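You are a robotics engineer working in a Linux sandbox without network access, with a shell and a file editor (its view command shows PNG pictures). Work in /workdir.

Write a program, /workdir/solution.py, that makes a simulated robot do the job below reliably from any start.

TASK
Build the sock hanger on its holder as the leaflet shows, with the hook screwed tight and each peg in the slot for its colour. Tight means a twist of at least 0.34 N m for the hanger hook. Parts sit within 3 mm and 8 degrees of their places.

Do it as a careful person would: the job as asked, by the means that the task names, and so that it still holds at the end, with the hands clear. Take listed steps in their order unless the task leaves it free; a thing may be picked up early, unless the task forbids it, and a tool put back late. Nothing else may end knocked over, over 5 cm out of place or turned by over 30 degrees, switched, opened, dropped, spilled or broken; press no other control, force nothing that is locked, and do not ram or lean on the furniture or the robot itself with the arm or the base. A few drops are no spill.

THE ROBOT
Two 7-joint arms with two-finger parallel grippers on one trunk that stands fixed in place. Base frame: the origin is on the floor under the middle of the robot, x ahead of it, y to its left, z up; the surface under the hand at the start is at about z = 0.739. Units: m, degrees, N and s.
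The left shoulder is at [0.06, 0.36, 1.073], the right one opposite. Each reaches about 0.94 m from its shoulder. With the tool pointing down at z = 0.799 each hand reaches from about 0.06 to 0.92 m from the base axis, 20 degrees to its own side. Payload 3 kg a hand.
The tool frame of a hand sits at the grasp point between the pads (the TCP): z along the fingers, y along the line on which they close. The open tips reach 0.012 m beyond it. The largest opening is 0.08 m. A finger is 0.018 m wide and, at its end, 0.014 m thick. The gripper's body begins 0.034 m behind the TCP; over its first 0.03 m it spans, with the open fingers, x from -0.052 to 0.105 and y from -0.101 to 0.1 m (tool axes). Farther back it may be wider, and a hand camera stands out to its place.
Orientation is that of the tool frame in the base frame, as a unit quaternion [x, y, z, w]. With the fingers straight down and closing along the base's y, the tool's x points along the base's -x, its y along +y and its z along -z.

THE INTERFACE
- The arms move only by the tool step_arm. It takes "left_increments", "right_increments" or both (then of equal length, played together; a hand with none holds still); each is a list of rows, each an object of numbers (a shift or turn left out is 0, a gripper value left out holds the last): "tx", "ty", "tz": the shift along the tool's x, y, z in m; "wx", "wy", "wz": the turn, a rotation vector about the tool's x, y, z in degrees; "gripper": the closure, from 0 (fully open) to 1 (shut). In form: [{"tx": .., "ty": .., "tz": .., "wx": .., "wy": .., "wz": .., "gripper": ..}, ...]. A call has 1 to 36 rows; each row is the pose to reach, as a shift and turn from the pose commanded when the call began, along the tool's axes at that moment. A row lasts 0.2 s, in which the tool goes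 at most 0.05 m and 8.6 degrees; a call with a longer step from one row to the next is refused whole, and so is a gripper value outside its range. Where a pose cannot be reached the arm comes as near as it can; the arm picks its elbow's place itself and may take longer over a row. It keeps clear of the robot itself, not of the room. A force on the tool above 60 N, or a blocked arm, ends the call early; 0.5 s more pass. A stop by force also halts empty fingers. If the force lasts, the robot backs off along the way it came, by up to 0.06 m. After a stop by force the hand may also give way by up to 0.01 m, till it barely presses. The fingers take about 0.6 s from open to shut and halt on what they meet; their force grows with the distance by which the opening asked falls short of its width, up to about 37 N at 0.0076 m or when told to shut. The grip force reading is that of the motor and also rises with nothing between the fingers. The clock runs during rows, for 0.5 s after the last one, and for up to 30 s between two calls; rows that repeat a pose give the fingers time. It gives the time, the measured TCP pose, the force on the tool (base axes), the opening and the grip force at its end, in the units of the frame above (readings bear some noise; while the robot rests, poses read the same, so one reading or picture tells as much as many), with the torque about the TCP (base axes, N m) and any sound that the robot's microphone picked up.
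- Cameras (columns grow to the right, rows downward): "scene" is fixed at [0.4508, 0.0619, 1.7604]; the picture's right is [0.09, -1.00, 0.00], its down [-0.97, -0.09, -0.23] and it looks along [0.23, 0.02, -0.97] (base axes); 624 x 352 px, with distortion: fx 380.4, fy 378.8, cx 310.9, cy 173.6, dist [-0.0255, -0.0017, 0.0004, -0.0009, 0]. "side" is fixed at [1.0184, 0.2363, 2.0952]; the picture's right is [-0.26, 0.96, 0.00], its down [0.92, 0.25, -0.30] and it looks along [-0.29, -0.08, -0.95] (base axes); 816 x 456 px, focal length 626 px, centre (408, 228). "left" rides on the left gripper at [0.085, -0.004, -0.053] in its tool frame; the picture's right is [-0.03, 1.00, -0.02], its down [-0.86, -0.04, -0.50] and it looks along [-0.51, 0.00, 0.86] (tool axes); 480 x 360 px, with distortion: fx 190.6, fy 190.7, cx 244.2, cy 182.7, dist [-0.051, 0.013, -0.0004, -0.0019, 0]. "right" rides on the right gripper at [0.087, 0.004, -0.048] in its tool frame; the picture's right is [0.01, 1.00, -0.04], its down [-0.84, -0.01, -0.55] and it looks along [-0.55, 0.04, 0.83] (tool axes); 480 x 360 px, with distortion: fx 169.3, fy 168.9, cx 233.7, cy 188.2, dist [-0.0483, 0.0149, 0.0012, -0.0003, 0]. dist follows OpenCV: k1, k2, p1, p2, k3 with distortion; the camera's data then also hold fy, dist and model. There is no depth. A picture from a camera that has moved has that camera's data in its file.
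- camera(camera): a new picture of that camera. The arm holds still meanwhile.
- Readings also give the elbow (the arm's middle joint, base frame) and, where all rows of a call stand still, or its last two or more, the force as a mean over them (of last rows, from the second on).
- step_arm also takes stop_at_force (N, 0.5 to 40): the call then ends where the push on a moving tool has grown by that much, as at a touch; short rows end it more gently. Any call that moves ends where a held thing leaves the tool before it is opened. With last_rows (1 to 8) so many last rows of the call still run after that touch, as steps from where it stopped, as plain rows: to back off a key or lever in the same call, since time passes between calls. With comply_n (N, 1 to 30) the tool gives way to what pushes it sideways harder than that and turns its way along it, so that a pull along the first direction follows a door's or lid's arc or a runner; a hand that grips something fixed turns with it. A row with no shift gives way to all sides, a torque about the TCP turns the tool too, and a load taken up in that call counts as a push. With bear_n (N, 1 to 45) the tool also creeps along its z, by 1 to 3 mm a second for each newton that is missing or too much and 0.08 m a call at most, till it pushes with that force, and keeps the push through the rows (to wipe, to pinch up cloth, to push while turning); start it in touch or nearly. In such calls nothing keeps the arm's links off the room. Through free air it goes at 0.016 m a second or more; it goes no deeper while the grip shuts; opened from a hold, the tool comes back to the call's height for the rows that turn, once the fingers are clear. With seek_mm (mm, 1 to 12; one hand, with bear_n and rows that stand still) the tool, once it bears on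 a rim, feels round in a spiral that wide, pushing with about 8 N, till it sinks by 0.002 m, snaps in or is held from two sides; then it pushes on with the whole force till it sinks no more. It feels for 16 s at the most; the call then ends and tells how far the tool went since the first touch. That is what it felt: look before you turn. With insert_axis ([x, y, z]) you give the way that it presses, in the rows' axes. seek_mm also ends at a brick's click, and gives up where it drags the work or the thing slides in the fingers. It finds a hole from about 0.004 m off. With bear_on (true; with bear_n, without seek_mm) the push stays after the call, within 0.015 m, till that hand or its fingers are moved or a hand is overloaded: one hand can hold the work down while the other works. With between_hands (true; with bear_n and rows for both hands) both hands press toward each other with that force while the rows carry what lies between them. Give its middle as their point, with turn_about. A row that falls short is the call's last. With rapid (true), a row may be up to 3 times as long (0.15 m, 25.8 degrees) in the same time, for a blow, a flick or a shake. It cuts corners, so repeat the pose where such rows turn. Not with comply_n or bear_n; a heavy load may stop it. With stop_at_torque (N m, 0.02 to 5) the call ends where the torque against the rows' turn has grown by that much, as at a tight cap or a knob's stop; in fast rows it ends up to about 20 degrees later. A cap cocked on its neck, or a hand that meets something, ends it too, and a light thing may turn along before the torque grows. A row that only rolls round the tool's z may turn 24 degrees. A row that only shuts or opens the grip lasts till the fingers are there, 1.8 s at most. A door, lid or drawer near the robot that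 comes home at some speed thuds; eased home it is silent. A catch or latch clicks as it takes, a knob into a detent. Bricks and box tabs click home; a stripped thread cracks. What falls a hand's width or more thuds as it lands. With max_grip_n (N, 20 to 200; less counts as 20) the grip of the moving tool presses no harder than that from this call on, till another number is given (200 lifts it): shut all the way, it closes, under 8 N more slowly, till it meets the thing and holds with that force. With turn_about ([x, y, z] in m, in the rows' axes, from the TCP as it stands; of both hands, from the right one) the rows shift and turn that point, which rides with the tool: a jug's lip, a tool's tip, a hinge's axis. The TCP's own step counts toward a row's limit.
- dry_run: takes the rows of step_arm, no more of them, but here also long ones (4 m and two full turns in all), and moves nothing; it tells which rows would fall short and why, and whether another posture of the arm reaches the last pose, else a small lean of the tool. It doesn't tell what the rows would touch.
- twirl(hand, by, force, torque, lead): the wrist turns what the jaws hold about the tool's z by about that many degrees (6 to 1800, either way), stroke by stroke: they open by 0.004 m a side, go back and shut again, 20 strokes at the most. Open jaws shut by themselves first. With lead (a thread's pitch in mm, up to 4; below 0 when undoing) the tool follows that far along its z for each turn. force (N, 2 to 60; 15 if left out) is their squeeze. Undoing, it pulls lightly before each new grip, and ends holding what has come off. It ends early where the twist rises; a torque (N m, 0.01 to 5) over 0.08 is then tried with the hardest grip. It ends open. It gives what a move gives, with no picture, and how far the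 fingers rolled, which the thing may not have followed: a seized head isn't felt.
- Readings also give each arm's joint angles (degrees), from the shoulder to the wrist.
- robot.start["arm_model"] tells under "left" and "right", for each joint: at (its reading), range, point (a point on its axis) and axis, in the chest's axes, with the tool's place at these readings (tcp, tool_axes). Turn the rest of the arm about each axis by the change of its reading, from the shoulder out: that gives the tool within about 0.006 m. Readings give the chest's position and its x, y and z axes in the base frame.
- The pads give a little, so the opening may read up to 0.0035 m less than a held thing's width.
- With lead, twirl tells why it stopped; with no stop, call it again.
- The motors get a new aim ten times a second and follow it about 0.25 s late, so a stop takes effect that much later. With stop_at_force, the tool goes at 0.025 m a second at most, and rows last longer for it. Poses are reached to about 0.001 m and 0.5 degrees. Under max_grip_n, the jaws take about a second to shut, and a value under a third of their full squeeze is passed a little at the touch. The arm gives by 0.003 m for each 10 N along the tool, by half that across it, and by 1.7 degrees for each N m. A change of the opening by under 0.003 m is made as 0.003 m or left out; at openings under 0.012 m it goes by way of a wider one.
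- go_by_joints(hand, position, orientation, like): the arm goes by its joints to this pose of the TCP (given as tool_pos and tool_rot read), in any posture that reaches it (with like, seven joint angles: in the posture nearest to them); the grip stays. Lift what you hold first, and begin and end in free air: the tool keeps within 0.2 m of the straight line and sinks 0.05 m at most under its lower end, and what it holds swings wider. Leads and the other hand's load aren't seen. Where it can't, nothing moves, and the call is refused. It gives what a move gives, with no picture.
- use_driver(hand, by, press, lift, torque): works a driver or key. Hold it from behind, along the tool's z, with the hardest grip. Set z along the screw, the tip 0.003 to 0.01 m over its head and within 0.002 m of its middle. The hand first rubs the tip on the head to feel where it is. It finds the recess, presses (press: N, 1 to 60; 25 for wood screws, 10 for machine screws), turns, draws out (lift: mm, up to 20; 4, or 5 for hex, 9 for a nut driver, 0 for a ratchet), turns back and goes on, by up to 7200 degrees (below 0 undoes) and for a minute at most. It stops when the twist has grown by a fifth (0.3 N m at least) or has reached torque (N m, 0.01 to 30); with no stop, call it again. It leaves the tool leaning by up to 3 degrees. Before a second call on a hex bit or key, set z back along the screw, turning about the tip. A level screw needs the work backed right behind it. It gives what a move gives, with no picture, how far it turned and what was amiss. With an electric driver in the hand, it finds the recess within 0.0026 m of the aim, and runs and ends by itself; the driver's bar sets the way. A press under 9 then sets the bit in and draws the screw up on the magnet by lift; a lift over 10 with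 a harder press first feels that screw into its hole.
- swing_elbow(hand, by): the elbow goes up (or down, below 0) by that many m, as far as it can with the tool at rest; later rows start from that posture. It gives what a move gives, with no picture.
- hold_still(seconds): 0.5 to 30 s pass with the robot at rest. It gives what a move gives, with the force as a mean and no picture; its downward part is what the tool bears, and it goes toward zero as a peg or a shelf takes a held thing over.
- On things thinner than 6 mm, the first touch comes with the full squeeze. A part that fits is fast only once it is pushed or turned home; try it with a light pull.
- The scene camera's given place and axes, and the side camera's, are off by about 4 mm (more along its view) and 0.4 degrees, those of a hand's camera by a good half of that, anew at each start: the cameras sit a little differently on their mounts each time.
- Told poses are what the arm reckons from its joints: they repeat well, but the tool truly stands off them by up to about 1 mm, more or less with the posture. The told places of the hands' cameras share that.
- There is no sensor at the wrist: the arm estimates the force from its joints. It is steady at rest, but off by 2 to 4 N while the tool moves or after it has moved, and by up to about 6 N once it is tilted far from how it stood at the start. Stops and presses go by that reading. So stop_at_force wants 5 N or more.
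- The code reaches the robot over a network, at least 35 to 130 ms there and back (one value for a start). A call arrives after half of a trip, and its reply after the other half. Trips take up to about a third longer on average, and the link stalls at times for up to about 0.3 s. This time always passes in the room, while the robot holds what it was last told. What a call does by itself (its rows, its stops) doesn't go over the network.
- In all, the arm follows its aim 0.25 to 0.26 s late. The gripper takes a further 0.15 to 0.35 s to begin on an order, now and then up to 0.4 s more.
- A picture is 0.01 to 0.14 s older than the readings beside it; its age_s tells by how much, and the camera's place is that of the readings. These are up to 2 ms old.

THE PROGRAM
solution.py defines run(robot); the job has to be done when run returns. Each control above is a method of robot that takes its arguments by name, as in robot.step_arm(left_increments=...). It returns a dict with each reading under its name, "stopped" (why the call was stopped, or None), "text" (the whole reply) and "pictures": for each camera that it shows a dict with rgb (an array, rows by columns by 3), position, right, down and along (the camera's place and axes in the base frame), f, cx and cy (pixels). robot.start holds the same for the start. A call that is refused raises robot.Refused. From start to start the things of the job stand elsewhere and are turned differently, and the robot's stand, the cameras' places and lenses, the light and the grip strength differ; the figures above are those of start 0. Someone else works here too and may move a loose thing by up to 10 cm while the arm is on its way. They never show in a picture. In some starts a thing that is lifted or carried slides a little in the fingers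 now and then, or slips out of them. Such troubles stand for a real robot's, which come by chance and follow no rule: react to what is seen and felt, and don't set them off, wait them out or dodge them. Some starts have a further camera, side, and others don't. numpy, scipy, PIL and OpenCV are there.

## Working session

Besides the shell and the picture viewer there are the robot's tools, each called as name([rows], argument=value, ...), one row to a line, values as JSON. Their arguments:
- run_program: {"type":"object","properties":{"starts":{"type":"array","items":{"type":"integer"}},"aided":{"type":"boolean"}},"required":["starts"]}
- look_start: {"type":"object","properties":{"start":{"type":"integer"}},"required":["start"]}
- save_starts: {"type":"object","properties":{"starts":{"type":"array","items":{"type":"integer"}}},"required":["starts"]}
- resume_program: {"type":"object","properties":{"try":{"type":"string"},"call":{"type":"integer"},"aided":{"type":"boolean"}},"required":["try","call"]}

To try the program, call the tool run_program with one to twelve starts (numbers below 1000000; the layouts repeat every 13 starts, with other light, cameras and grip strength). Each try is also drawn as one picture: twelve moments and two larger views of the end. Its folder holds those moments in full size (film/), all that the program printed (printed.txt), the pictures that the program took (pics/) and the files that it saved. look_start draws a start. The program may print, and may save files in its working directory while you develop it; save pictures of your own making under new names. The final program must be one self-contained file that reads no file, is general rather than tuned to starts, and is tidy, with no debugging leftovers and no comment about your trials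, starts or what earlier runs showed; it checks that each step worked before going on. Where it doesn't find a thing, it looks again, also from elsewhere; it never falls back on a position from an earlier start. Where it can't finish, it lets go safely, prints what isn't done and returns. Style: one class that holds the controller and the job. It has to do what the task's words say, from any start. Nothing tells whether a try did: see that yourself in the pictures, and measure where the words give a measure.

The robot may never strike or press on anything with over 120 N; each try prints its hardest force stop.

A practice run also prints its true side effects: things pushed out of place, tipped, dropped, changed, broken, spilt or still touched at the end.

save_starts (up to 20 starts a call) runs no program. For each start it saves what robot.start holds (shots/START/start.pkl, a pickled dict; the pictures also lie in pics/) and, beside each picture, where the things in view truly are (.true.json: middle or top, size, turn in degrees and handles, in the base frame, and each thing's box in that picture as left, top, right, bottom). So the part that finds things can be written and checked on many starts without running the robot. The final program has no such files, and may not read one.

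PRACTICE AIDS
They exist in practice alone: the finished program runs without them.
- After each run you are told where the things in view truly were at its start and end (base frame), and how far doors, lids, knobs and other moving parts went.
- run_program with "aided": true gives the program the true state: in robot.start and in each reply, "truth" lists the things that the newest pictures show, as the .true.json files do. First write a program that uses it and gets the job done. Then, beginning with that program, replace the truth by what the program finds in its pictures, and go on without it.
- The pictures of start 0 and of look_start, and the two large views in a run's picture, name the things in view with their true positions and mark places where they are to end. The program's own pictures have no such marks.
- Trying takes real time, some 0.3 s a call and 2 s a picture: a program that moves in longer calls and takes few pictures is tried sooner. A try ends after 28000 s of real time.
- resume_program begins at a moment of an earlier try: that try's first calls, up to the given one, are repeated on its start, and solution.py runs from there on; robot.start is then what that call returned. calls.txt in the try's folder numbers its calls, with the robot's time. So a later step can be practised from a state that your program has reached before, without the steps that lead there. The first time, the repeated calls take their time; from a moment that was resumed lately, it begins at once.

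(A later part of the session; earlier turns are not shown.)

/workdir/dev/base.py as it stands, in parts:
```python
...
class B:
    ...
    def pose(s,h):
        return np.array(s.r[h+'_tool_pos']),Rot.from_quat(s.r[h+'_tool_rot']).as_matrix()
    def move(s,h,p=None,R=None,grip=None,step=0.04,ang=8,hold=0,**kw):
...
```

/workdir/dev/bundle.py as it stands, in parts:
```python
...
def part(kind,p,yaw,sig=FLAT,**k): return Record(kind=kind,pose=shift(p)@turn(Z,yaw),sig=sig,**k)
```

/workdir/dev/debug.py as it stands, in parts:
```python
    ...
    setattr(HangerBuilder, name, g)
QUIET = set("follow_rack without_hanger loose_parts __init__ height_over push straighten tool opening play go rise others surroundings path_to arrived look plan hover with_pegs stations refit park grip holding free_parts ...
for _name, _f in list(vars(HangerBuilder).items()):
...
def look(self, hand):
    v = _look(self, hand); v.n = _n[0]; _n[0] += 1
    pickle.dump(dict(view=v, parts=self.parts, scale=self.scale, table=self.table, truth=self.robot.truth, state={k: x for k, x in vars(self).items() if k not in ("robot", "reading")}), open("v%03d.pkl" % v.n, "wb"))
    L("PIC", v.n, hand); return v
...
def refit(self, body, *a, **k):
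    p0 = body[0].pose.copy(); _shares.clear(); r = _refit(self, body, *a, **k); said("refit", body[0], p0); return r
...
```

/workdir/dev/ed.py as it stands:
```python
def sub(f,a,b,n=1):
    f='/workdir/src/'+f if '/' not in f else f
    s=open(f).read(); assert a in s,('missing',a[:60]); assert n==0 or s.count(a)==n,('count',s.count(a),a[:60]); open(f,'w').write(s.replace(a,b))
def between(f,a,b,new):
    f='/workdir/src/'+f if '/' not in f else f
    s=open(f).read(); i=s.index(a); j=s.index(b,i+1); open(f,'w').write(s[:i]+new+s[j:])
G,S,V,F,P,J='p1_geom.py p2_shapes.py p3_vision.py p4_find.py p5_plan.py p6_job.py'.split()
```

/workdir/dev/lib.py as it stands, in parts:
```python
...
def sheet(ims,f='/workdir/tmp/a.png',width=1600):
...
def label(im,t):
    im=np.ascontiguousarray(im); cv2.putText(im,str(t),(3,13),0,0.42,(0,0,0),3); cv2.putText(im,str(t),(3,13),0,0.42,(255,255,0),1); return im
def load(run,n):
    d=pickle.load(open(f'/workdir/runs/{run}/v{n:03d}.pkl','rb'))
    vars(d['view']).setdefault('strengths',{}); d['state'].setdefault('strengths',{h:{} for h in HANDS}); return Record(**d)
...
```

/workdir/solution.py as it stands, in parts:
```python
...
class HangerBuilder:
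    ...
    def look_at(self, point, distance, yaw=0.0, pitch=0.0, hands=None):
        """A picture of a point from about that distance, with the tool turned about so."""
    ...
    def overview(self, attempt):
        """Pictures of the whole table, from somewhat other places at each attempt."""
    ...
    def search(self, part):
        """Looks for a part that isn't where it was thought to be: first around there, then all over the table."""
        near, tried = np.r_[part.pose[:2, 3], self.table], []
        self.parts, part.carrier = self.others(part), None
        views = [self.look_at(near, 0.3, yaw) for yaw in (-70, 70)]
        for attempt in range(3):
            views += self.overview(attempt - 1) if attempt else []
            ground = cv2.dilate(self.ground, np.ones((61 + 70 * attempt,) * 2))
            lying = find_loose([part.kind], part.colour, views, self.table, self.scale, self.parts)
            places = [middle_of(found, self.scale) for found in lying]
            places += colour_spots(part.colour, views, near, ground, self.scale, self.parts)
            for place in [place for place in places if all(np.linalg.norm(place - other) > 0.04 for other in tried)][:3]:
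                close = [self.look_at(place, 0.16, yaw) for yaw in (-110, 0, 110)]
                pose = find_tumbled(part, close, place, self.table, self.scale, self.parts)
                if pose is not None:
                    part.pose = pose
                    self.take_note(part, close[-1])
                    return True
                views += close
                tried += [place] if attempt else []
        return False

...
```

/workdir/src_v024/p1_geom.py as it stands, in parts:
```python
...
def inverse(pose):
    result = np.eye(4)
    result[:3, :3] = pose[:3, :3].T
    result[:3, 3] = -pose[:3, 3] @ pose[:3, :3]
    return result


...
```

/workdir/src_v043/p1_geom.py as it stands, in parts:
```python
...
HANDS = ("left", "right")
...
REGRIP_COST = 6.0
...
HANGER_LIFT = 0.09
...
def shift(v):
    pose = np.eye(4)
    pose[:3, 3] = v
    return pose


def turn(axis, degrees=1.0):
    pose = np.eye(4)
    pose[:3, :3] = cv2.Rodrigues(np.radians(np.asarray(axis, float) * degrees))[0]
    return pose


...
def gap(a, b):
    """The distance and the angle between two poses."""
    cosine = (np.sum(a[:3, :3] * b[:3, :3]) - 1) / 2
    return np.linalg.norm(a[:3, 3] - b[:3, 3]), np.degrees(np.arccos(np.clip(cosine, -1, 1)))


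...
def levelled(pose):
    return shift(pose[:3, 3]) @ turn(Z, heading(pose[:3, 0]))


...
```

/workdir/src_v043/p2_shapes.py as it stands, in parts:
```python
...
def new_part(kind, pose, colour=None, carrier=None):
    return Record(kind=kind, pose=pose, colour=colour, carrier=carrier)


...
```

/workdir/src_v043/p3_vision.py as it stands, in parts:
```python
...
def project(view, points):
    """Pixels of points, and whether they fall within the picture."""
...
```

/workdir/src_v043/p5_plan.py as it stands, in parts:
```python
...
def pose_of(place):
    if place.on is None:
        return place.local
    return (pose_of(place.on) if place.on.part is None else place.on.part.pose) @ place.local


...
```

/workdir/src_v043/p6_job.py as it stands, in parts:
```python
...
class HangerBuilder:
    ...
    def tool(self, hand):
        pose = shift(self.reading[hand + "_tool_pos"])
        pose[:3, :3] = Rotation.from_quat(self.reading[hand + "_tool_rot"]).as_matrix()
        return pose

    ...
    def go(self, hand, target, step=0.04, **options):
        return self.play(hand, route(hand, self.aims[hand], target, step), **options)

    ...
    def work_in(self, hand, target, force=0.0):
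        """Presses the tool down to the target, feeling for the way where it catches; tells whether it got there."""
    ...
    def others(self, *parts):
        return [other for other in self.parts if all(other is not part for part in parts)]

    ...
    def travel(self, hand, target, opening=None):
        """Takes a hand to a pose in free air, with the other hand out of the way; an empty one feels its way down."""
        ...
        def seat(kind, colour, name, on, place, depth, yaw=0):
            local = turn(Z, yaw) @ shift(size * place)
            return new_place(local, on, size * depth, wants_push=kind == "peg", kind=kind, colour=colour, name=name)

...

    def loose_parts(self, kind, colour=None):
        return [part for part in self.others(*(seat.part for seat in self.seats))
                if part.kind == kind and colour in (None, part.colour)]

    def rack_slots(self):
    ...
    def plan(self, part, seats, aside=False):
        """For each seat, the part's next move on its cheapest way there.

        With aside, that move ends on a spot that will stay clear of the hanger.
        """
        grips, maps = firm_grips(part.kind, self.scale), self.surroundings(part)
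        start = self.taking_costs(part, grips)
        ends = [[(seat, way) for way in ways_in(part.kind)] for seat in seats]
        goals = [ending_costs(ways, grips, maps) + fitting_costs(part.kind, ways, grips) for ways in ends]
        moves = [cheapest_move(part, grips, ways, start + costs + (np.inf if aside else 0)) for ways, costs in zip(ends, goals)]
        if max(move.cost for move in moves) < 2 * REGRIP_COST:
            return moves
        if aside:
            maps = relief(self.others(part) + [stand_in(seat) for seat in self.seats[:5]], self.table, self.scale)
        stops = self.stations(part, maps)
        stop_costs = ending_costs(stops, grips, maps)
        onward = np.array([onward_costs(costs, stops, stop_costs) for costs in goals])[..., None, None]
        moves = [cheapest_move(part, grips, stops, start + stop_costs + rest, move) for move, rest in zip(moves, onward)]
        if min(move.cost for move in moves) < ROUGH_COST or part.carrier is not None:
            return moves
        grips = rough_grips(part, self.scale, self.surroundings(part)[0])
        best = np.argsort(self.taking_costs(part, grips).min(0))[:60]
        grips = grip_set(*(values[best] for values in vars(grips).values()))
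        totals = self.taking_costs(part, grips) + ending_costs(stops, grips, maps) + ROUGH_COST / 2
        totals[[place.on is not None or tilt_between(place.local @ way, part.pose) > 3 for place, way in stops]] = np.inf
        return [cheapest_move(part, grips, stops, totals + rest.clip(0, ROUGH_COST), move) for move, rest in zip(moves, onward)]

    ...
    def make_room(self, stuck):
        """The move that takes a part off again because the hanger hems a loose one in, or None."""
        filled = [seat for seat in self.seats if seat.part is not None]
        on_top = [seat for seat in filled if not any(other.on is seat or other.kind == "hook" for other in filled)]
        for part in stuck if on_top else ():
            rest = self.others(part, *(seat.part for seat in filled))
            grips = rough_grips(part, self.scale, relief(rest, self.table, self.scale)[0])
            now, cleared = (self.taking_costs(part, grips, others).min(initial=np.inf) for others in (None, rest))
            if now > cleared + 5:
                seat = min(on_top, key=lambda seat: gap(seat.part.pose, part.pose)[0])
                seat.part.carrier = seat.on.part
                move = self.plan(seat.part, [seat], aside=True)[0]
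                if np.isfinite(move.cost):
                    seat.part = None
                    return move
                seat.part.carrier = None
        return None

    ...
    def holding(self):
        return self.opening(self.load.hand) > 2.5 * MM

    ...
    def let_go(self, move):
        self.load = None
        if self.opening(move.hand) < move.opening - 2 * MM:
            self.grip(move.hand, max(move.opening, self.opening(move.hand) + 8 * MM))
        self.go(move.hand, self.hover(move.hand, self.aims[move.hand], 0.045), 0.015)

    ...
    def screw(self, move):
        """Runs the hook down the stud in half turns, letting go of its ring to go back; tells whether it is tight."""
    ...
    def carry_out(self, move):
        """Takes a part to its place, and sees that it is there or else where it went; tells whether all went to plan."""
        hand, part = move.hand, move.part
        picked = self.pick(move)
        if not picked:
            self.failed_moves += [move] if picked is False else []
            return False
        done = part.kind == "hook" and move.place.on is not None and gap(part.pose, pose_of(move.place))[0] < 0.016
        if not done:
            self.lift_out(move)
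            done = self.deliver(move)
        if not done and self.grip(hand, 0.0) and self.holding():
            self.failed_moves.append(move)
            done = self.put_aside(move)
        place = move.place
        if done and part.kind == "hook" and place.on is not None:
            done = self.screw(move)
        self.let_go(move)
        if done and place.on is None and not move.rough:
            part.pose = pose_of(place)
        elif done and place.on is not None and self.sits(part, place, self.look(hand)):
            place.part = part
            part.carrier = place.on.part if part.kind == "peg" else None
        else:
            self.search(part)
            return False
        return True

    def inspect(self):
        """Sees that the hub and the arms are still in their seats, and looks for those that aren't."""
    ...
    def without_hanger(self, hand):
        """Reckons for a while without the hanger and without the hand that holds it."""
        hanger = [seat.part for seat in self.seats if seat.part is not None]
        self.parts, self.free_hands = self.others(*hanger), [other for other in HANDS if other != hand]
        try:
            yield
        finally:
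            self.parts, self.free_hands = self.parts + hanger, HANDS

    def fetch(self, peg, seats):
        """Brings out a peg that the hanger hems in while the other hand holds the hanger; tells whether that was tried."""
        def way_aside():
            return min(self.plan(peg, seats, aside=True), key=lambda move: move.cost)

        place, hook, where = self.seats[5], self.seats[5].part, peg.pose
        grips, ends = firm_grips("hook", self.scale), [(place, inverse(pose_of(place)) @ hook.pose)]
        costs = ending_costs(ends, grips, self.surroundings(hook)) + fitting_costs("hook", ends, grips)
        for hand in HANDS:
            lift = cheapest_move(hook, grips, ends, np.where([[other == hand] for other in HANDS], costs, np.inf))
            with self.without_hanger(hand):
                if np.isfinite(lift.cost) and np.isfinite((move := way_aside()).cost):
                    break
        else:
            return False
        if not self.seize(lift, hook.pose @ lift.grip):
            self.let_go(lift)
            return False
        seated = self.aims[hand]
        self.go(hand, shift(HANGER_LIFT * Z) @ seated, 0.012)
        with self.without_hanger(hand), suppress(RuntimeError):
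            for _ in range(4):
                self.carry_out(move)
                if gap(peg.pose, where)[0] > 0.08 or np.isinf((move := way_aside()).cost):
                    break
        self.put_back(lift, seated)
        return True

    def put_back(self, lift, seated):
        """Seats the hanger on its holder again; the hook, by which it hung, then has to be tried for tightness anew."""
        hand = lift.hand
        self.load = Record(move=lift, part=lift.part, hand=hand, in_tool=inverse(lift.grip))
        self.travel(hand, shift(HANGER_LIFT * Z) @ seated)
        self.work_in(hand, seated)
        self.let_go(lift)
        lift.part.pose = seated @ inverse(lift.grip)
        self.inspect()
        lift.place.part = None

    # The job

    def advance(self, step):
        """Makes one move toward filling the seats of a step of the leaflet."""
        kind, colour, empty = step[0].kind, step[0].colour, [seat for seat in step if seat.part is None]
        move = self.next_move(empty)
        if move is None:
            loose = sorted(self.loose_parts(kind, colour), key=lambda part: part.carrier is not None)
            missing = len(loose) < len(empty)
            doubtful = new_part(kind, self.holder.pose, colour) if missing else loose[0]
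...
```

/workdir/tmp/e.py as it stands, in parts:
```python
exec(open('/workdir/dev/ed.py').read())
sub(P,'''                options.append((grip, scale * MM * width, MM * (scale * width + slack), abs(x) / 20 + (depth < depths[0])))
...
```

```bash
cd /workdir; python - <<'E'
exec(open('/workdir/dev/ed.py').read())
between(J,'''    def put_back(self, lift, seated):''','''    # The job
''','''    def put_back(self, lift, target):
        """Seats the hanger on its holder again and makes sure that the hook, by which it hung, is still tight."""
        hand, hanger, above = lift.hand, self.hanger(), shift(0.025 * Z)
        self.load = Record(move=lift, part=lift.part, hand=hand, in_tool=inverse(lift.grip))
        if self.holding() and self.travel(hand, above @ target):
            frame = [new_part(part.kind, above @ part.pose) for part in hanger if part is not lift.part]
            with self.without_hanger(hand):
                turns = [frame[0].pose @ turn(Z, angle) for angle in range(-12, 13, 3)]
                self.refit(frame, [self.look(hand)], (2, 2, 2, 2, 2, 3), turns)
            target = hanger[0].pose @ inverse(frame[0].pose) @ self.tool(hand)
            if self.go(hand, above @ target) and self.work_in(hand, target):
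                self.screw(lift)
        self.let_go(lift)
        lift.part.pose = levelled(target @ inverse(lift.grip))
        self.inspect()

''')
sub(J,'''        hanger = [seat.part for seat in self.seats if seat.part is not None]
        self.parts, self.free_hands = self.others(*hanger), [other for other in HANDS if other != hand]
''','''        hanger = self.hanger()
        self.parts, self.free_hands = self.others(*hanger), [other for other in HANDS if other != hand]
''')
sub(J,'''    def loose_parts(self, kind, colour=None):
        return [part for part in self.others(*(seat.part for seat in self.seats))
                if part.kind == kind and colour in (None, part.colour)]
''','''    def hanger(self):
        return [seat.part for seat in self.seats if seat.part is not None]

    def loose_parts(self, kind, colour=None):
        return [part for part in self.others(*self.hanger()) if part.kind == kind and colour in (None, part.colour)]

    def on_stud(self, part):
        return part.kind == "hook" and gap(part.pose, pose_of(self.seats[5]))[0] < 0.016
''')
sub(J,'''        if max(move.cost for move in moves) < 2 * REGRIP_COST:
''','''        if max(move.cost for move in moves) < 2 * REGRIP_COST or self.on_stud(part):
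''')
sub(J,'''        done = part.kind == "hook" and move.place.on is not None and gap(part.pose, pose_of(move.place))[0] < 0.016
''','''        done = self.on_stud(part)
''')
sub(J,'''            rest = self.others(part, *(seat.part for seat in filled))
''','''            rest = self.others(part, *self.hanger())
''')
sub(J,'''        self.go(hand, shift(HANGER_LIFT * Z) @ seated, 0.012)
        with self.without_hanger(hand), suppress(RuntimeError):
            for _ in range(4):
''','''        lifted = self.go(hand, shift(HANGER_LIFT * Z) @ seated, 0.012)
        with self.without_hanger(hand), suppress(RuntimeError):
            for _ in range(4 if lifted else 0):
''')
E
sed -i 's/QUIET = set("follow_rack/QUIET = set("hanger on_stud follow_rack/' dev/debug.py
dev/ln 043_start121 940 1050 170 | grep -v "^ #\|travel" | head -40;  cd dev; rm -f ../tmp/a.png; OMP_NUM_THREADS=1 python - <<'E'
from lib import *
ims=[]
for n in (49,50,51,52,56,57,74,75):
    v=load('043_start121',n).view
    im=v.rgb.copy(); cv2.circle(im,tuple(np.int32(project(v,np.array([.737,-.318,.744]))[0]).tolist()),22,(0,255,255))
    ims.append(label(im[::-1,::-1].copy(),n))
sheet(ims,width=1950)
E
```

```text
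 =deliver False 
 search peg/yellow(691.4 -14.7 906.2|y-129.4 t0.1)
 look_at [ 0.6914 -0.0147 0.7346] 0.3 -70
 PIC 49 right
 look_at [ 0.6914 -0.0147 0.7346] 0.3 70
 PIC 50 right
 look_at [0.634 0.002 0.8526] 0.16 -110
 PIC 51 right
 look_at [0.634 0.002 0.8526] 0.16 0
 PIC 52 right
 look_at [0.634 0.002 0.8526] 0.16 110
 PIC 53 right
 overview 0
 PIC 54 right
 PIC 55 right
 PIC 56 left
 PIC 57 left
 PIC 58 left
 =overview [view54,view55,view56,view57,view58] 
 look_at [ 0.64 -0.07 0.7406] 0.16 -110
 PIC 59 left
 look_at [ 0.64 -0.07 0.7406] 0.16 0
 PIC 60 left
 look_at [ 0.64 -0.07 0.7406] 0.16 110
 PIC 61 left
 look_at [ 0.838 -0.058 0.7406] 0.16 -110
 PIC 62 right
 look_at [ 0.838 -0.058 0.7406] 0.16 0
 PIC 63 right
 look_at [ 0.838 -0.058 0.7406] 0.16 110
 PIC 64 right
 overview 1
```

View /workdir/tmp/a.png

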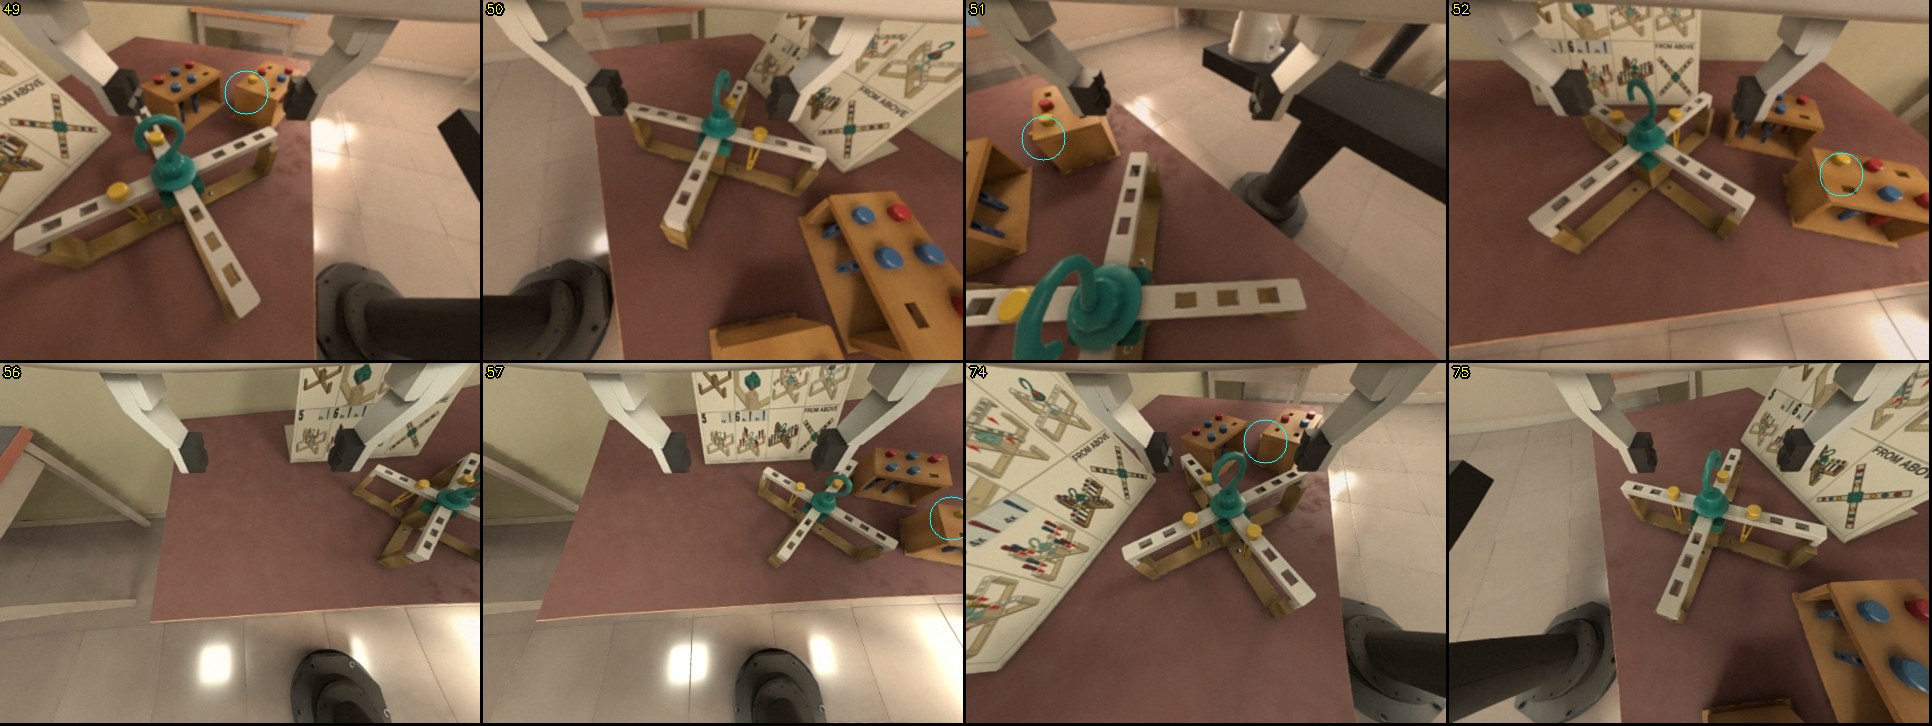

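```bash
cd /workdir; python - <<'E'
exec(open('/workdir/dev/ed.py').read())
sub(J,'''            views += self.overview(attempt - 1) if attempt else []
''','''            if attempt:
                views += self.overview(attempt - 1)
                views += [self.look_at(rack.pose[:3, 3], 0.28, side * (170 - 50 * attempt))
                          for side in (-1, 1) for rack in self.loose_parts("rack")]
''')
sub(J,"first around there, then all over the table.","around there, then all over the table and behind the racks.")
E
(cat src/p*.py dev/debug.py dev/drop3.py; echo 'SEED=0') > solution.py; python -c "import solution"; awk 'length>130' src/*.py
```

```text
(no output)
```

run_program(starts=[109,113,118,121,122,123], aided=true)

```text
start 109: the program ran to its end; ended at 2086 s after 1138 calls; force stops 0; side effects: none; picture: runs/044_start109/film.png
truly, at the start (base frame, m): hanger hub middle [0.625, 0.166, 0.772], turned -43.0 degrees; hanger arm middle [0.65, 0.345, 0.758], turned 62.0 degrees; hanger arm middle [0.822, 0.326, 0.758], turned -178.0 degrees; hanger arm middle [0.742, 0.128, 0.758], turned -79.0 degrees; hanger arm middle [0.788, 0.279, 0.758], turned 0.0 degrees; hanger peg middle [0.656, -0.166, 0.793], turned -95.0 degrees; hanger peg middle [0.693, -0.255, 0.793], turned 85.0 degrees; hanger peg middle [0.824, -0.264, 0.793], turned 99.0 degrees; hanger peg middle [0.701, -0.17, 0.793], turned 87.0 degrees; hanger peg middle [0.787, -0.313, 0.793], turned 99.0 degrees; hanger peg middle [0.652, -0.208, 0.793], turned 85.0 degrees; hanger peg middle [0.781, -0.271, 0.793], turned 99.0 degrees; hanger peg middle [0.831, -0.306, 0.793], turned -80.0 degrees; hanger peg middle [0.697, -0.213, 0.793], turned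 85.0 degrees; hanger peg middle [0.774, -0.229, 0.793], turned 99.0 degrees; hanger peg middle [0.648, -0.251, 0.793], turned 85.0 degrees
truly, at the end (base frame, m): hanger hub middle [0.742, 0.001, 0.822], turned -46.0 degrees; hanger arm middle [0.799, 0.056, 0.824], turned 44.0 degrees; hanger arm middle [0.687, 0.059, 0.824], turned 134.0 degrees; hanger arm middle [0.796, -0.056, 0.824], turned -47.0 degrees; hanger arm middle [0.684, -0.053, 0.824], turned -137.0 degrees; hanger peg middle [0.783, 0.04, 0.805], turned 44.0 degrees; hanger peg middle [0.7, -0.038, 0.805], turned 44.0 degrees; hanger peg middle [0.702, 0.043, 0.805], turned 133.0 degrees; hanger peg middle [0.781, -0.04, 0.805], turned 136.0 degrees; hanger peg middle [0.677, -0.06, 0.805], turned 40.0 degrees; hanger peg middle [0.806, 0.062, 0.805], turned -137.0 degrees; hanger peg middle [0.681, 0.066, 0.805], turned -47.0 degrees; hanger peg middle [0.803, -0.063, 0.805], turned -47.0 degrees; hanger peg middle [0.659, 0.088, 0.805], turned -46.0 degrees; hanger peg middle [0.829, 0.084, 0.805], turned -136.0 degrees; hanger peg middle [0.655, -0.081, 0.805], turned 43.0 degrees

start 113: the program ran to its end; ended at 865 s after 267 calls; force stops 0; side effects: none; picture: runs/044_start113/film.png
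truly, at the start (base frame, m): hanger hub middle [0.9, 0.151, 0.756], turned 5.0 degrees; hanger arm middle [0.772, 0.18, 0.742], turned -43.0 degrees; hanger arm middle [0.605, -0.141, 0.742], turned 42.0 degrees; hanger arm middle [0.859, -0.046, 0.742], turned -89.0 degrees; hanger arm middle [0.752, -0.178, 0.742], turned 65.0 degrees; hanger peg middle [0.563, -0.265, 0.777], turned 94.0 degrees; hanger peg middle [0.613, -0.348, 0.777], turned -85.0 degrees; hanger peg middle [0.803, -0.385, 0.777], turned 80.0 degrees; hanger peg middle [0.608, -0.262, 0.777], turned 93.0 degrees; hanger peg middle [0.81, -0.343, 0.777], turned -102.0 degrees; hanger peg middle [0.566, -0.308, 0.777], turned 94.0 degrees; hanger peg middle [0.862, -0.309, 0.777], turned 80.0 degrees; hanger peg middle [0.854, -0.351, 0.777], turned 80.0 degrees; hanger peg middle [0.61, -0.305, 0.777], turned 94.0 degrees; hanger peg middle [0.847, -0.393, 0.777], turned 80.0 degrees; hanger peg middle [0.569, -0.351, 0.777], turned 94.0 degrees
truly, at the end (base frame, m): 
The hanger isn't finished: no white arm can be brought to its seat. Parts not in place: ar

start 118: the program ran to its end; ended at 1064 s after 633 calls; force stops 0; side effects: none; picture: runs/044_start118/film.png
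truly, at the start (base frame, m): hanger hub middle [0.57, 0.006, 0.759], turned -115.0 degrees; hanger arm middle [0.604, 0.226, 0.744], turned 10.0 degrees; hanger arm middle [0.73, 0.341, 0.744], turned -104.0 degrees; hanger arm middle [0.593, 0.365, 0.744], turned 54.0 degrees; hanger arm middle [0.758, 0.108, 0.744], turned -86.0 degrees; hanger peg middle [0.629, -0.137, 0.781], turned 108.0 degrees; hanger peg middle [0.702, -0.208, 0.781], turned 108.0 degrees; hanger peg middle [0.784, -0.134, 0.781], turned 104.0 degrees; hanger peg middle [0.657, -0.223, 0.781], turned 108.0 degrees; hanger peg middle [0.806, -0.221, 0.781], turned 104.0 degrees; hanger peg middle [0.643, -0.18, 0.781], turned 108.0 degrees; hanger peg middle [0.84, -0.166, 0.781], turned 104.0 degrees; hanger peg middle [0.795, -0.178, 0.781], turned 104.0 degrees; hanger peg middle [0.688, -0.165, 0.781], turned 108.0 degrees; hanger peg middle [0.83, -0.123, 0.781], turned 104.0 degrees; hanger peg middle [0.674, -0.123, 0.781], turned 108.0 degrees
truly, at the end (base frame, m): hanger hub middle [0.711, 0.042, 0.822], turned 121.0 degrees; hanger arm middle [0.781, 0.086, 0.812], turned 33.0 degrees; hanger arm middle [0.754, -0.025, 0.85], turned -57.0 degrees; hanger arm middle [0.668, 0.109, 0.796], turned 123.0 degrees; hanger arm middle [0.637, 0.002, 0.832], turned -151.0 degrees; hanger peg middle [0.629, -0.141, 0.781], turned 107.0 degrees; hanger peg middle [0.659, 0.007, 0.811], turned -151.0 degrees; hanger peg middle [0.743, -0.013, 0.824], turned 123.0 degrees; hanger peg middle [0.681, 0.084, 0.785], turned -57.0 degrees; hanger peg middle [0.806, -0.224, 0.781], turned 104.0 degrees; hanger peg middle [0.643, -0.184, 0.781], turned 108.0 degrees; hanger peg middle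 [0.841, -0.169, 0.781], turned 104.0 degrees; hanger peg middle [0.796, -0.18, 0.781], turned 104.0 degrees; hanger peg middle [0.688, -0.17, 0.781], turned 108.0 degrees; hanger peg middle [0.831, -0.125, 0.781], turned 104.0 degrees; hanger peg middle [0.674, -0.127, 0.781], turned 108.0 degrees
The hanger isn't finished: the hanger has come off its holder. Parts not in place: yellow

start 121: the program ran to its end; ended at 1756 s after 986 calls; force stops 0; side effects: none; picture: runs/044_start121/film.png
truly, at the start (base frame, m): hanger hub middle [0.623, 0.379, 0.761], turned 153.0 degrees; hanger arm middle [0.55, 0.267, 0.746], turned 84.0 degrees; hanger arm middle [0.728, 0.228, 0.746], turned -125.0 degrees; hanger arm middle [0.766, 0.1, 0.746], turned -83.0 degrees; hanger arm middle [0.819, 0.314, 0.746], turned -85.0 degrees; hanger peg middle [0.662, -0.227, 0.782], turned 78.0 degrees; hanger peg middle [0.688, -0.323, 0.782], turned -105.0 degrees; hanger peg middle [0.811, -0.234, 0.782], turned 75.0 degrees; hanger peg middle [0.707, -0.237, 0.782], turned -99.0 degrees; hanger peg middle [0.822, -0.192, 0.782], turned 75.0 degrees; hanger peg middle [0.653, -0.27, 0.782], turned 78.0 degrees; hanger peg middle [0.834, -0.149, 0.782], turned 75.0 degrees; hanger peg middle [0.866, -0.204, 0.782], turned 75.0 degrees; hanger peg middle [0.697, -0.28, 0.782], turned 78.0 degrees; hanger peg middle [0.878, -0.162, 0.782], turned 75.0 degrees; hanger peg middle [0.643, -0.313, 0.782], turned 78.0 degrees
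truly, at the end (base frame, m): hanger hub middle [0.731, 0.031, 0.813], turned 51.0 degrees; hanger arm middle [0.783, 0.094, 0.814], turned 51.0 degrees; hanger arm middle [0.681, -0.034, 0.814], turned -127.0 degrees; hanger arm middle [0.797, -0.018, 0.814], turned -36.0 degrees; hanger arm middle [0.667, 0.083, 0.814], turned 141.0 degrees; hanger peg middle [0.769, 0.077, 0.795], turned 51.0 degrees; hanger peg middle [0.778, -0.004, 0.795], turned -37.0 degrees; hanger peg middle [0.685, 0.068, 0.795], turned -40.0 degrees; hanger peg middle [0.695, -0.016, 0.795], turned 56.0 degrees; hanger peg middle [0.676, -0.042, 0.795], turned 52.0 degrees; hanger peg middle [0.66, 0.089, 0.795], turned -40.0 degrees; hanger peg middle [0.687, -0.326, 0.782], turned 78.0 degrees; hanger peg middle [0.789, 0.102, 0.795], turned 51.0 degrees; hanger peg middle [0.697, -0.282, 0.782], turned 77.0 degrees; hanger peg middle [0.877, -0.166, 0.782], turned 73.0 degrees; hanger peg middle [0.642, -0.315, 0.782], turned 77.0 degrees
The hanger isn't finished: no blue peg can be brought to its seat. Parts not in place: blu

start 122: the program ran to its end; ended at 2641 s after 1346 calls; force stops 0; side effects: none; picture: runs/044_start122/film.png
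truly, at the start (base frame, m): hanger hub middle [0.625, 0.166, 0.772], turned -43.0 degrees; hanger arm middle [0.65, 0.345, 0.758], turned 62.0 degrees; hanger arm middle [0.822, 0.326, 0.758], turned -178.0 degrees; hanger arm middle [0.742, 0.129, 0.758], turned -79.0 degrees; hanger arm middle [0.788, 0.279, 0.758], turned 0.0 degrees; hanger peg middle [0.657, -0.166, 0.793], turned -95.0 degrees; hanger peg middle [0.693, -0.255, 0.793], turned 85.0 degrees; hanger peg middle [0.824, -0.263, 0.793], turned 99.0 degrees; hanger peg middle [0.701, -0.17, 0.793], turned 88.0 degrees; hanger peg middle [0.787, -0.312, 0.793], turned 99.0 degrees; hanger peg middle [0.653, -0.208, 0.793], turned 85.0 degrees; hanger peg middle [0.781, -0.27, 0.793], turned 99.0 degrees; hanger peg middle [0.831, -0.305, 0.793], turned -80.0 degrees; hanger peg middle [0.697, -0.212, 0.793], turned 85.0 degrees; hanger peg middle [0.774, -0.228, 0.793], turned 99.0 degrees; hanger peg middle [0.649, -0.25, 0.793], turned 85.0 degrees
truly, at the end (base frame, m): hanger hub middle [0.741, 0.001, 0.822], turned -47.0 degrees; hanger arm middle [0.799, 0.056, 0.824], turned 44.0 degrees; hanger arm middle [0.688, 0.06, 0.824], turned 133.0 degrees; hanger arm middle [0.796, -0.056, 0.824], turned -46.0 degrees; hanger arm middle [0.684, -0.053, 0.824], turned -136.0 degrees; hanger peg middle [0.7, -0.038, 0.805], turned -133.0 degrees; hanger peg middle [0.783, 0.04, 0.805], turned -139.0 degrees; hanger peg middle [0.703, 0.044, 0.805], turned 135.0 degrees; hanger peg middle [0.781, -0.04, 0.805], turned -47.0 degrees; hanger peg middle [0.677, -0.06, 0.805], turned 44.0 degrees; hanger peg middle [0.681, 0.067, 0.805], turned -47.0 degrees; hanger peg middle [0.806, 0.062,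 0.805], turned -136.0 degrees; hanger peg middle [0.802, -0.063, 0.805], turned -46.0 degrees; hanger peg middle [0.66, 0.09, 0.805], turned 132.0 degrees; hanger peg middle [0.828, 0.084, 0.805], turned -137.0 degrees; hanger peg middle [0.654, -0.081, 0.805], turned 42.0 degrees

start 123: the program ran to its end; ended at 1861 s after 1010 calls; force stops 0; side effects: none; picture: runs/044_start123/film.png
truly, at the start (base frame, m): hanger hub middle [0.789, 0.07, 0.761], turned -96.0 degrees; hanger arm middle [0.563, 0.302, 0.746], turned 97.0 degrees; hanger arm middle [0.849, 0.297, 0.746], turned 70.0 degrees; hanger arm middle [0.678, 0.07, 0.746], turned -134.0 degrees; hanger arm middle [0.726, 0.225, 0.746], turned -76.0 degrees; hanger peg middle [0.587, -0.16, 0.783], turned 91.0 degrees; hanger peg middle [0.635, -0.204, 0.783], turned 91.0 degrees; hanger peg middle [0.811, -0.263, 0.783], turned 131.0 degrees; hanger peg middle [0.588, -0.205, 0.783], turned 91.0 degrees; hanger peg middle [0.782, -0.229, 0.783], turned 131.0 degrees; hanger peg middle [0.587, -0.115, 0.783], turned 91.0 degrees; hanger peg middle [0.752, -0.195, 0.783], turned 131.0 degrees; hanger peg middle [0.847, -0.233, 0.783], turned 131.0 degrees; hanger peg middle [0.634, -0.159, 0.783], turned 91.0 degrees; hanger peg middle [0.788, -0.164, 0.783], turned 131.0 degrees; hanger peg middle [0.634, -0.114, 0.783], turned 91.0 degrees
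truly, at the end (base frame, m): hanger hub middle [0.719, 0.064, 0.814], turned 47.0 degrees; hanger arm middle [0.658, 0.122, 0.815], turned 137.0 degrees; hanger arm middle [0.777, 0.125, 0.815], turned 46.0 degrees; hanger arm middle [0.78, 0.007, 0.815], turned -43.0 degrees; hanger arm middle [0.661, 0.003, 0.815], turned -134.0 degrees; hanger peg middle [0.761, 0.108, 0.796], turned 47.0 degrees; hanger peg middle [0.677, 0.02, 0.796], turned -133.0 degrees; hanger peg middle [0.763, 0.023, 0.796], turned 136.0 degrees; hanger peg middle [0.675, 0.106, 0.796], turned 137.0 degrees; hanger peg middle [0.787, 0.0, 0.796], turned -41.0 degrees; hanger peg middle [0.651, 0.128, 0.796], turned 136.0 degrees; hanger peg middle [0.654, -0.004, 0.796], turned 46.0 degrees; hanger peg middle [0.784, 0.131, 0.796], turned 47.0 degrees; hanger peg middle [0.626, 0.152, 0.796], turned 136.0 degrees; hanger peg middle [0.631, -0.028, 0.796], turned 47.0 degrees; hanger peg middle [0.807, 0.156, 0.796], turned 46.0 degrees
```

```bash
cd /workdir; dev/st runs/044_* | cut -c1-620; for s in 118; do n=$(grep -n "^ *put_back" runs/044_start$s/log.txt | tail -1 | cut -d: -f1); echo == $s; m=$(grep -n "^ *fetch" runs/044_start$s/log.txt | tail -1 | cut -d: -f1);  dev/ln 044_start$s $((m+7)) $((m+14)) 130; echo ...; dev/ln 044_start$s $n $((n+22)) 130; done
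```

```text
start109 huL1 arL8 arL4 arL2 arL1 hoL23t94> hoL1 peL6 peR4 DROP !del:878 S@45 peR3 peR2 slid rub  slid rub  fetc S@60 put_ peR29t86> peR6 push peR8 peR4 DROP !del:1517 S@79 peR1 peR0 peL76t86> peL78t86> S@94 peL18t86> peR3 peR9 peR3 DROP !del:2064 S@111 peR1 peR0 peR57t86> S@124 peR19t86> peR3 slid rub  slid rub  swin swin swin swin swin swin
start113 arR34> S@14 arR42> SLIP !tra:200 !del:201 S@20 huL7 arR3 arL1 arL0 S@38 S@52 S@57 S@62 S@67 S@72
start118 huL0 arL7 arL1 arL0 rub  hoL50t93> S@27 arL4 hoL16t107> hoL0 peR5 peR4 peR3 peL3 DROP !del:1074 S@56 slid rub  slid rub  fetc put_ rub  slid rub  slid rub 
start121 arL12> huL0 arL2 arL1 arL0 arL0 hoL14t94> hoL0 peL6 peR6 DROP !del:931 S@46 peR4 peR3 slid rub  fetc S@60 put_ peR26t87> peR6 peR10 push peR6 DROP !del:1565 S@79 peR1 peR0 slid rub  peR58t85> S@93 peR26t86> !sit:1960 S@105 LOST S@132 LOST slid rub  slid rub 
start122 huL1 arL8 rub  arL4 arL2 !con:293 !con:310 S@27 arL2 arL1 hoL19t94> hoL1 !con:542 !con:559 S@44 hoL1 peR6 DROP !del:981 S@59 peR5 peL2 peR2 slid rub  slid rub  peR74t86> S@79 peR73t86> S@86 peR72t86> S@93 peR69t86> S@100 peR41t86> peL33t86> peR7 peR7 peR5 peR1 peR0 DROP !del:2091 S@125 peR64t86> S@132 peR65t86> S@139 peR49t86> peR32t86> peL24t86> peR0 peR9 peR4 peR1 DROP !del:2728 S@162 peR0 fetc !con:2881 !con:2898 S@174 S@180 put_ rub  peL32t87> peL18t86> peR1 slid rub  slid rub  swin swin swin
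start123 arL11> huL4 arL3 arL1 arL1 arL0 hoL14t94> hoL0 peR5 peL3 peL2 DROP !del:961 S@48 peR3 slid rub  peR28t86> peL2 peR5 peR1 peR1 DROP !del:1452 S@81 peL1 slid rub  peR69t87> S@92 peR22t87> peL0 peR4 peR0 peL0 peR0 DROP !del:2060 S@116 peR17t86> peR0 slid rub  slid rub  swin swin swin
== 118
 #568 l 1r g26 [710.9 37.2 950.7] F [-2.0, 0.3, 0.5] Tz 0.26 w26.2/0 t938 
 #569 l 1r [711.8 37.5 940.4] F [-2.7, -1.2, 0.4] Tz 0.17 w26.2/0 t939 
 #570 l 9r {'saf': 9} [711.5 37.2 899.6] F [-0.9, 2.1, -0.1] Tz 0.15 w26.2/0 t941 
 #571 l 1r g0 [711.6 37.5 899.9] F [-4.3, 1.2, -1.3] Tz 0.55 w10.3/35 t942 
 =seize True 
 #572 l 8r [711.9 38. 989.7] F [-2.6, 1.4, -4.4] Tz 0.18 w7.2/35 t944 
...
 put_back move[0.9 left hook/teal(711.7 37.4 825.5|y30.5 t0.0) grip(0.0 0.0 74.1|y180.0 t180.0) end(711.7 37.4 825.5|y30.5 t0.0) f
 travel left (711.6 37.5 924.7|y-149.3 t179.9)
 #597 r 13r [ 551. -660.5 1058.7] F [0.9, 1.3, -1.3] Tz -0.09 w28.1/0 t982 
 #598 l 19r [710.5 36.7 925.1] F [-1.8, 0.4, -1.6] Tz 0.34 w7.2/35 t986 
 PIC 77 left
 refit hub 0.29 n249 /9 d [0. 0. 0.] [-0. -0. -0.] (712.3 38.4 809.9|y47.7 t0.0) TRUE d[-0.3 -4.4 -1. ] y119.0 t2
 #600 l 1r [709.4 36.7 924.6] F [-3.0, 1.2, -2.5] Tz 0.19 w7.2/35 t989 
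 work_in left (710.5 36.7 900.1|y-149.7 t179.5)
 #601 l 5r {'saf': 7} [709.9 36.4 911.7] F [-2.9, -0.4, -3.7] Tz 0.27 w7.2/35 t990 STOP r5 force
 bear_down left (710.5 36.7 900.1|y-149.7 t179.5) 0
 #602 l 1r {'saf': 25} [710.9 36.3 911.5] F [-3.6, -0.8, -0.3] Tz 0.14 w7.2/35 t991 
 =bear_down False 
 =press False 
 rub left seek_mm=4
 #603 l 3r {'bear_n': 10, 'insert_axis': [-0.0020893329944466077, 0.007724928504371553, 0.9999679795709663], 'seek_mm': 4} [711.5 
 #604 l 1r {'saf': 7} [711.6 35.6 911.1] F [-1.6, 1.3, -0.8] Tz 0.15 w6.8/35 t1009 STOP r1 force
 bear_down left (711.5 35.9 900.1|y-149.7 t179.5) 15
 #605 l 2r {'saf': 25} [711.5 36.1 911. ] F [-1.5, 2.2, 7.8] Tz 0.17 w6.8/35 t1010 
 #606 l 2r {'saf': 25} [711.1 36.2 910.6] F [-2.8, 2.5, 12.9] Tz 0.17 w6.8/35 t1011 
 #607 l 1r [710.8 36.2 910.7] F [-1.1, 1.9, 3.0] Tz 0.11 w6.8/35 t1012 
```

```bash
cd /workdir; sed -i 's/for angle in range(-12, 13, 3)\]/for angle in range(-24, 25, 3)]/' src/p6_job.py; grep -n "take_note\|=next_move\|left the tool" runs/044_start113/log.txt | sed 's/  */ /g' | cut -c1-190 | head -14; dev/ln 044_start121 1915 1975 150; cd dev; rm -f ../tmp/a.png; OMP_NUM_THREADS=1 python - <<'E'
from lib import *
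ims=[]
for r,ns in (('044_start113',(21,25,40,50)),('044_start121',(101,102,103,104))):
  for n in ns:
    v=load(r,n).view
    ims.append(label(v.rgb[::-1,::-1].copy(),n))
sheet(ims,width=1950)
E
```

```text
92: =next_move move[34.0 right arm/white(751.6 -178.8 730.8|y65.2 t0.0) grip(63.0 -0.9 18.8|y150.5 t177.9) end(720.0 70.0 730.8|y150.0 t0.0) final=station] cpu6.9
168: take_note arm/white(713.0 52.4 731.7|y133.6 t0.0) view19
176: =next_move move[42.2 right arm/white(859.4 -46.1 730.8|y-89.1 t0.0) grip(63.2 -1.4 23.0|y-6.0 t160.9) end(770.0 -520.0 730.8|y-150.0 t0.0) final=station] cpu3.1
199: #71 r 20r [ 858.2 -107.8 912.4] F [-0.8, 0.3, -0.8] Tz 0.14 w0.0/28 q [ 2 61 24 53 -10 52 -66] t186 STOP stopped in row 5 (right hand): the held thing left the tool; the commanded pose 
232: take_note arm/white(1092.8 402.4 806.2|y-96.1 t161.9) view25
240: =next_move move[7.0 left hub/teal(900.7 150.3 730.8|y94.2 t0.0) grip(0.0 13.7 29.7|y-90.0 t150.0) end(701.7 -99.0 780.6|y129.2 t0.0) final=hub] 
306: =next_move move[3.2 right arm/white(605.0 -141.9 730.8|y41.9 t0.0) grip(-4.9 0.0 22.4|y180.0 t170.0) end(754.0 -161.4 797.4|y-50.9 t0.0) final=arm 4] cpu16.1
364: =next_move move[1.3 left arm/white(772.0 179.8 730.8|y-43.5 t0.0) grip(-19.5 0.0 22.4|y180.0 t170.0) end(640.0 -149.8 797.4|y-140.7 t0.0) final=arm 3] cpu14.8
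422: =next_move move[0.0 left arm/white(713.0 52.4 731.7|y133.6 t0.0) grip(-19.5 0.0 21.0|y-0.0 t180.0) end(651.2 -37.4 797.4|y129.5 t0.0) final=arm 2] cpu14.1
479: =next_move None cpu15.9
569: take_note arm/white(916.8 -42.4 753.5|y-42.4 t179.6) view52
576: =next_move None cpu24.5
616: take_note arm/white(916.7 -42.4 753.1|y-42.3 t179.1) view57
623: =next_move None cpu21.9
 =insert_peg True 
 =insert True 
 =deliver True 
 #840 r 1r g30 [ 684.3 -333.7 846.5] F [3.4, -3.4, 0.6] Tz 0.2 w30.7/0 t1458 
 #841 r 4r [ 684.4 -333.7 891.1] F [3.5, -4.4, 0.4] Tz 0.13 w30.7/0 t1460 
 PIC 102 right
 height_in_place peg/blue(685.8 -326.8 841.2|y77.0 t0.2) station view102
 refit rack 0.31 n33 /1 d [0. 0. 0.] [ 0. 0. -0.] (673.6 -279.1 735.4|y77.2 t0.0) 
 refit rack 0.82 n18 /15 d [ -18.4 -155.8 0. ] [0. 0. 2.2] (655.2 -434.9 735.4|y79.3 t0.0) 
 refit peg 0.00 n0 /19 d [0. 0. 0.] [-0. 0. -0.] (685.8 -326.8 841.2|y77.0 t0.2) TRUE d[ 1.3 0.9 -28.4] y78.0 t0
 look_at [ 0.6696 -0.4823 0.8142] 0.16 0
 travel right (674.6 -482.3 902.8|y180.0 t180.0) 0.08
 #843 r 17r [ 550.2 -661.2 1059.2] F [0.1, -1.4, -0.4] Tz -0.01 w30.7/0 t1466 
 #844 go_by_joints r 1r {'hand': 'right', 'like': [-31, 5, 0, 113, 0, 61, -31], 'position': [0.5502, -0.6612, 1.0592], 'orientation': [0.002, 1.0, 0.0
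 #845 r 7r g80 [ 675.8 -483.4 903.7] F [-0.5, -2.4, 1.1] Tz -0.02 w79.8/0 t1470 
 PIC 103 right
 height_in_place peg/blue(685.8 -326.8 841.2|y77.0 t0.2) station view103
 refit rack 0.17 n28 /1 d [0. 0. 0.] [0. 0. 0.] (655.2 -434.9 735.4|y79.3 t0.0) 
 refit rack 0.42 n37 /15 d [0. 0. 0.] [0. 0. 0.] (655.2 -434.9 735.4|y79.3 t0.0) 
 refit peg 0.12 n9 /19 d [0. 0. 0.] [-0. 0. -0.] (685.8 -326.8 841.2|y77.0 t0.2) TRUE d[ 1.3 0.9 -28.4] y78.0 t0
 look_at [ 0.6696 -0.4823 0.8142] 0.16 60
 travel right (672.1 -478.0 902.8|y-120.0 t180.0) 0.08
 #847 r 8r g80 [ 672.9 -478.9 902.9] F [-1.1, -2.2, 0.5] Tz -0.11 w79.8/0 t1474 
 PIC 104 right
 height_in_place peg/blue(685.8 -326.8 841.2|y77.0 t0.2) station view104
 refit rack 0.16 n29 /1 d [0. 0. 0.] [0. 0. 0.] (655.2 -434.9 735.4|y79.3 t0.0) 
 refit rack 0.36 n34 /15 d [0. 0. 0.] [0. 0. 0.] (655.2 -434.9 735.4|y79.3 t0.0) 
 refit peg 0.21 n15 /19 d [0. 0. 0.] [-0. 0. -0.] (685.8 -326.8 841.2|y77.0 t0.2) TRUE d[ 1.3 0.9 -28.4] y78.0 t0
 look_at [ 0.6696 -0.4823 0.8142] 0.16 -60
 travel right (672.1 -486.6 902.8|y120.0 t180.0) 0.08
 #849 r 16r g80 [ 673.3 -486.9 902.8] F [-0.1, -2.4, 0.1] Tz 0.08 w79.8/0 t1480 
 PIC 105 right
 height_in_place peg/blue(685.8 -326.8 841.2|y77.0 t0.2) station view105
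 refit rack 0.03 n6 /1 d [0. 0. 0.] [0. 0. 0.] (655.2 -434.9 735.4|y79.3 t0.0) 
 refit rack 0.36 n61 /15 d [0. 0. 0.] [0. 0. 0.] (655.2 -434.9 735.4|y79.3 t0.0) 
 refit peg 0.15 n13 /19 d [0. 0. 0.] [-0. 0. -0.] (685.8 -326.8 841.2|y77.0 t0.2) TRUE d[ 1.3 0.9 -28.4] y78.0 t0
 =height_in_place None cpu2.0
 =sits False cpu8.2
 search peg/blue(685.8 -326.8 841.2|y77.0 t0.2)
 look_at [ 0.6858 -0.3268 0.7354] 0.3 -70
 travel right (663.6 -265.7 945.2|y110.0 t180.0) 0.08
 #851 r 6r g80 [ 664.6 -266.1 945.8] F [1.0, -1.0, -0.3] Tz 0.02 w79.8/0 t1484 
 PIC 106 right
 look_at [ 0.6858 -0.3268 0.7354] 0.3 70
 travel right (663.6 -387.9 945.2|y-110.0 t180.0) 0.08
 #853 r 18r g80 [ 663.1 -388.1 946. ] F [0.3, -0.8, -0.3] Tz 0.03 w79.8/0 t1488 
 PIC 107 right
 look_at [ 0.688 -0.328 0.8184] 0.16 -110
 travel right (677.6 -356.5 918.8|y70.0 t180.0) 0.08
```

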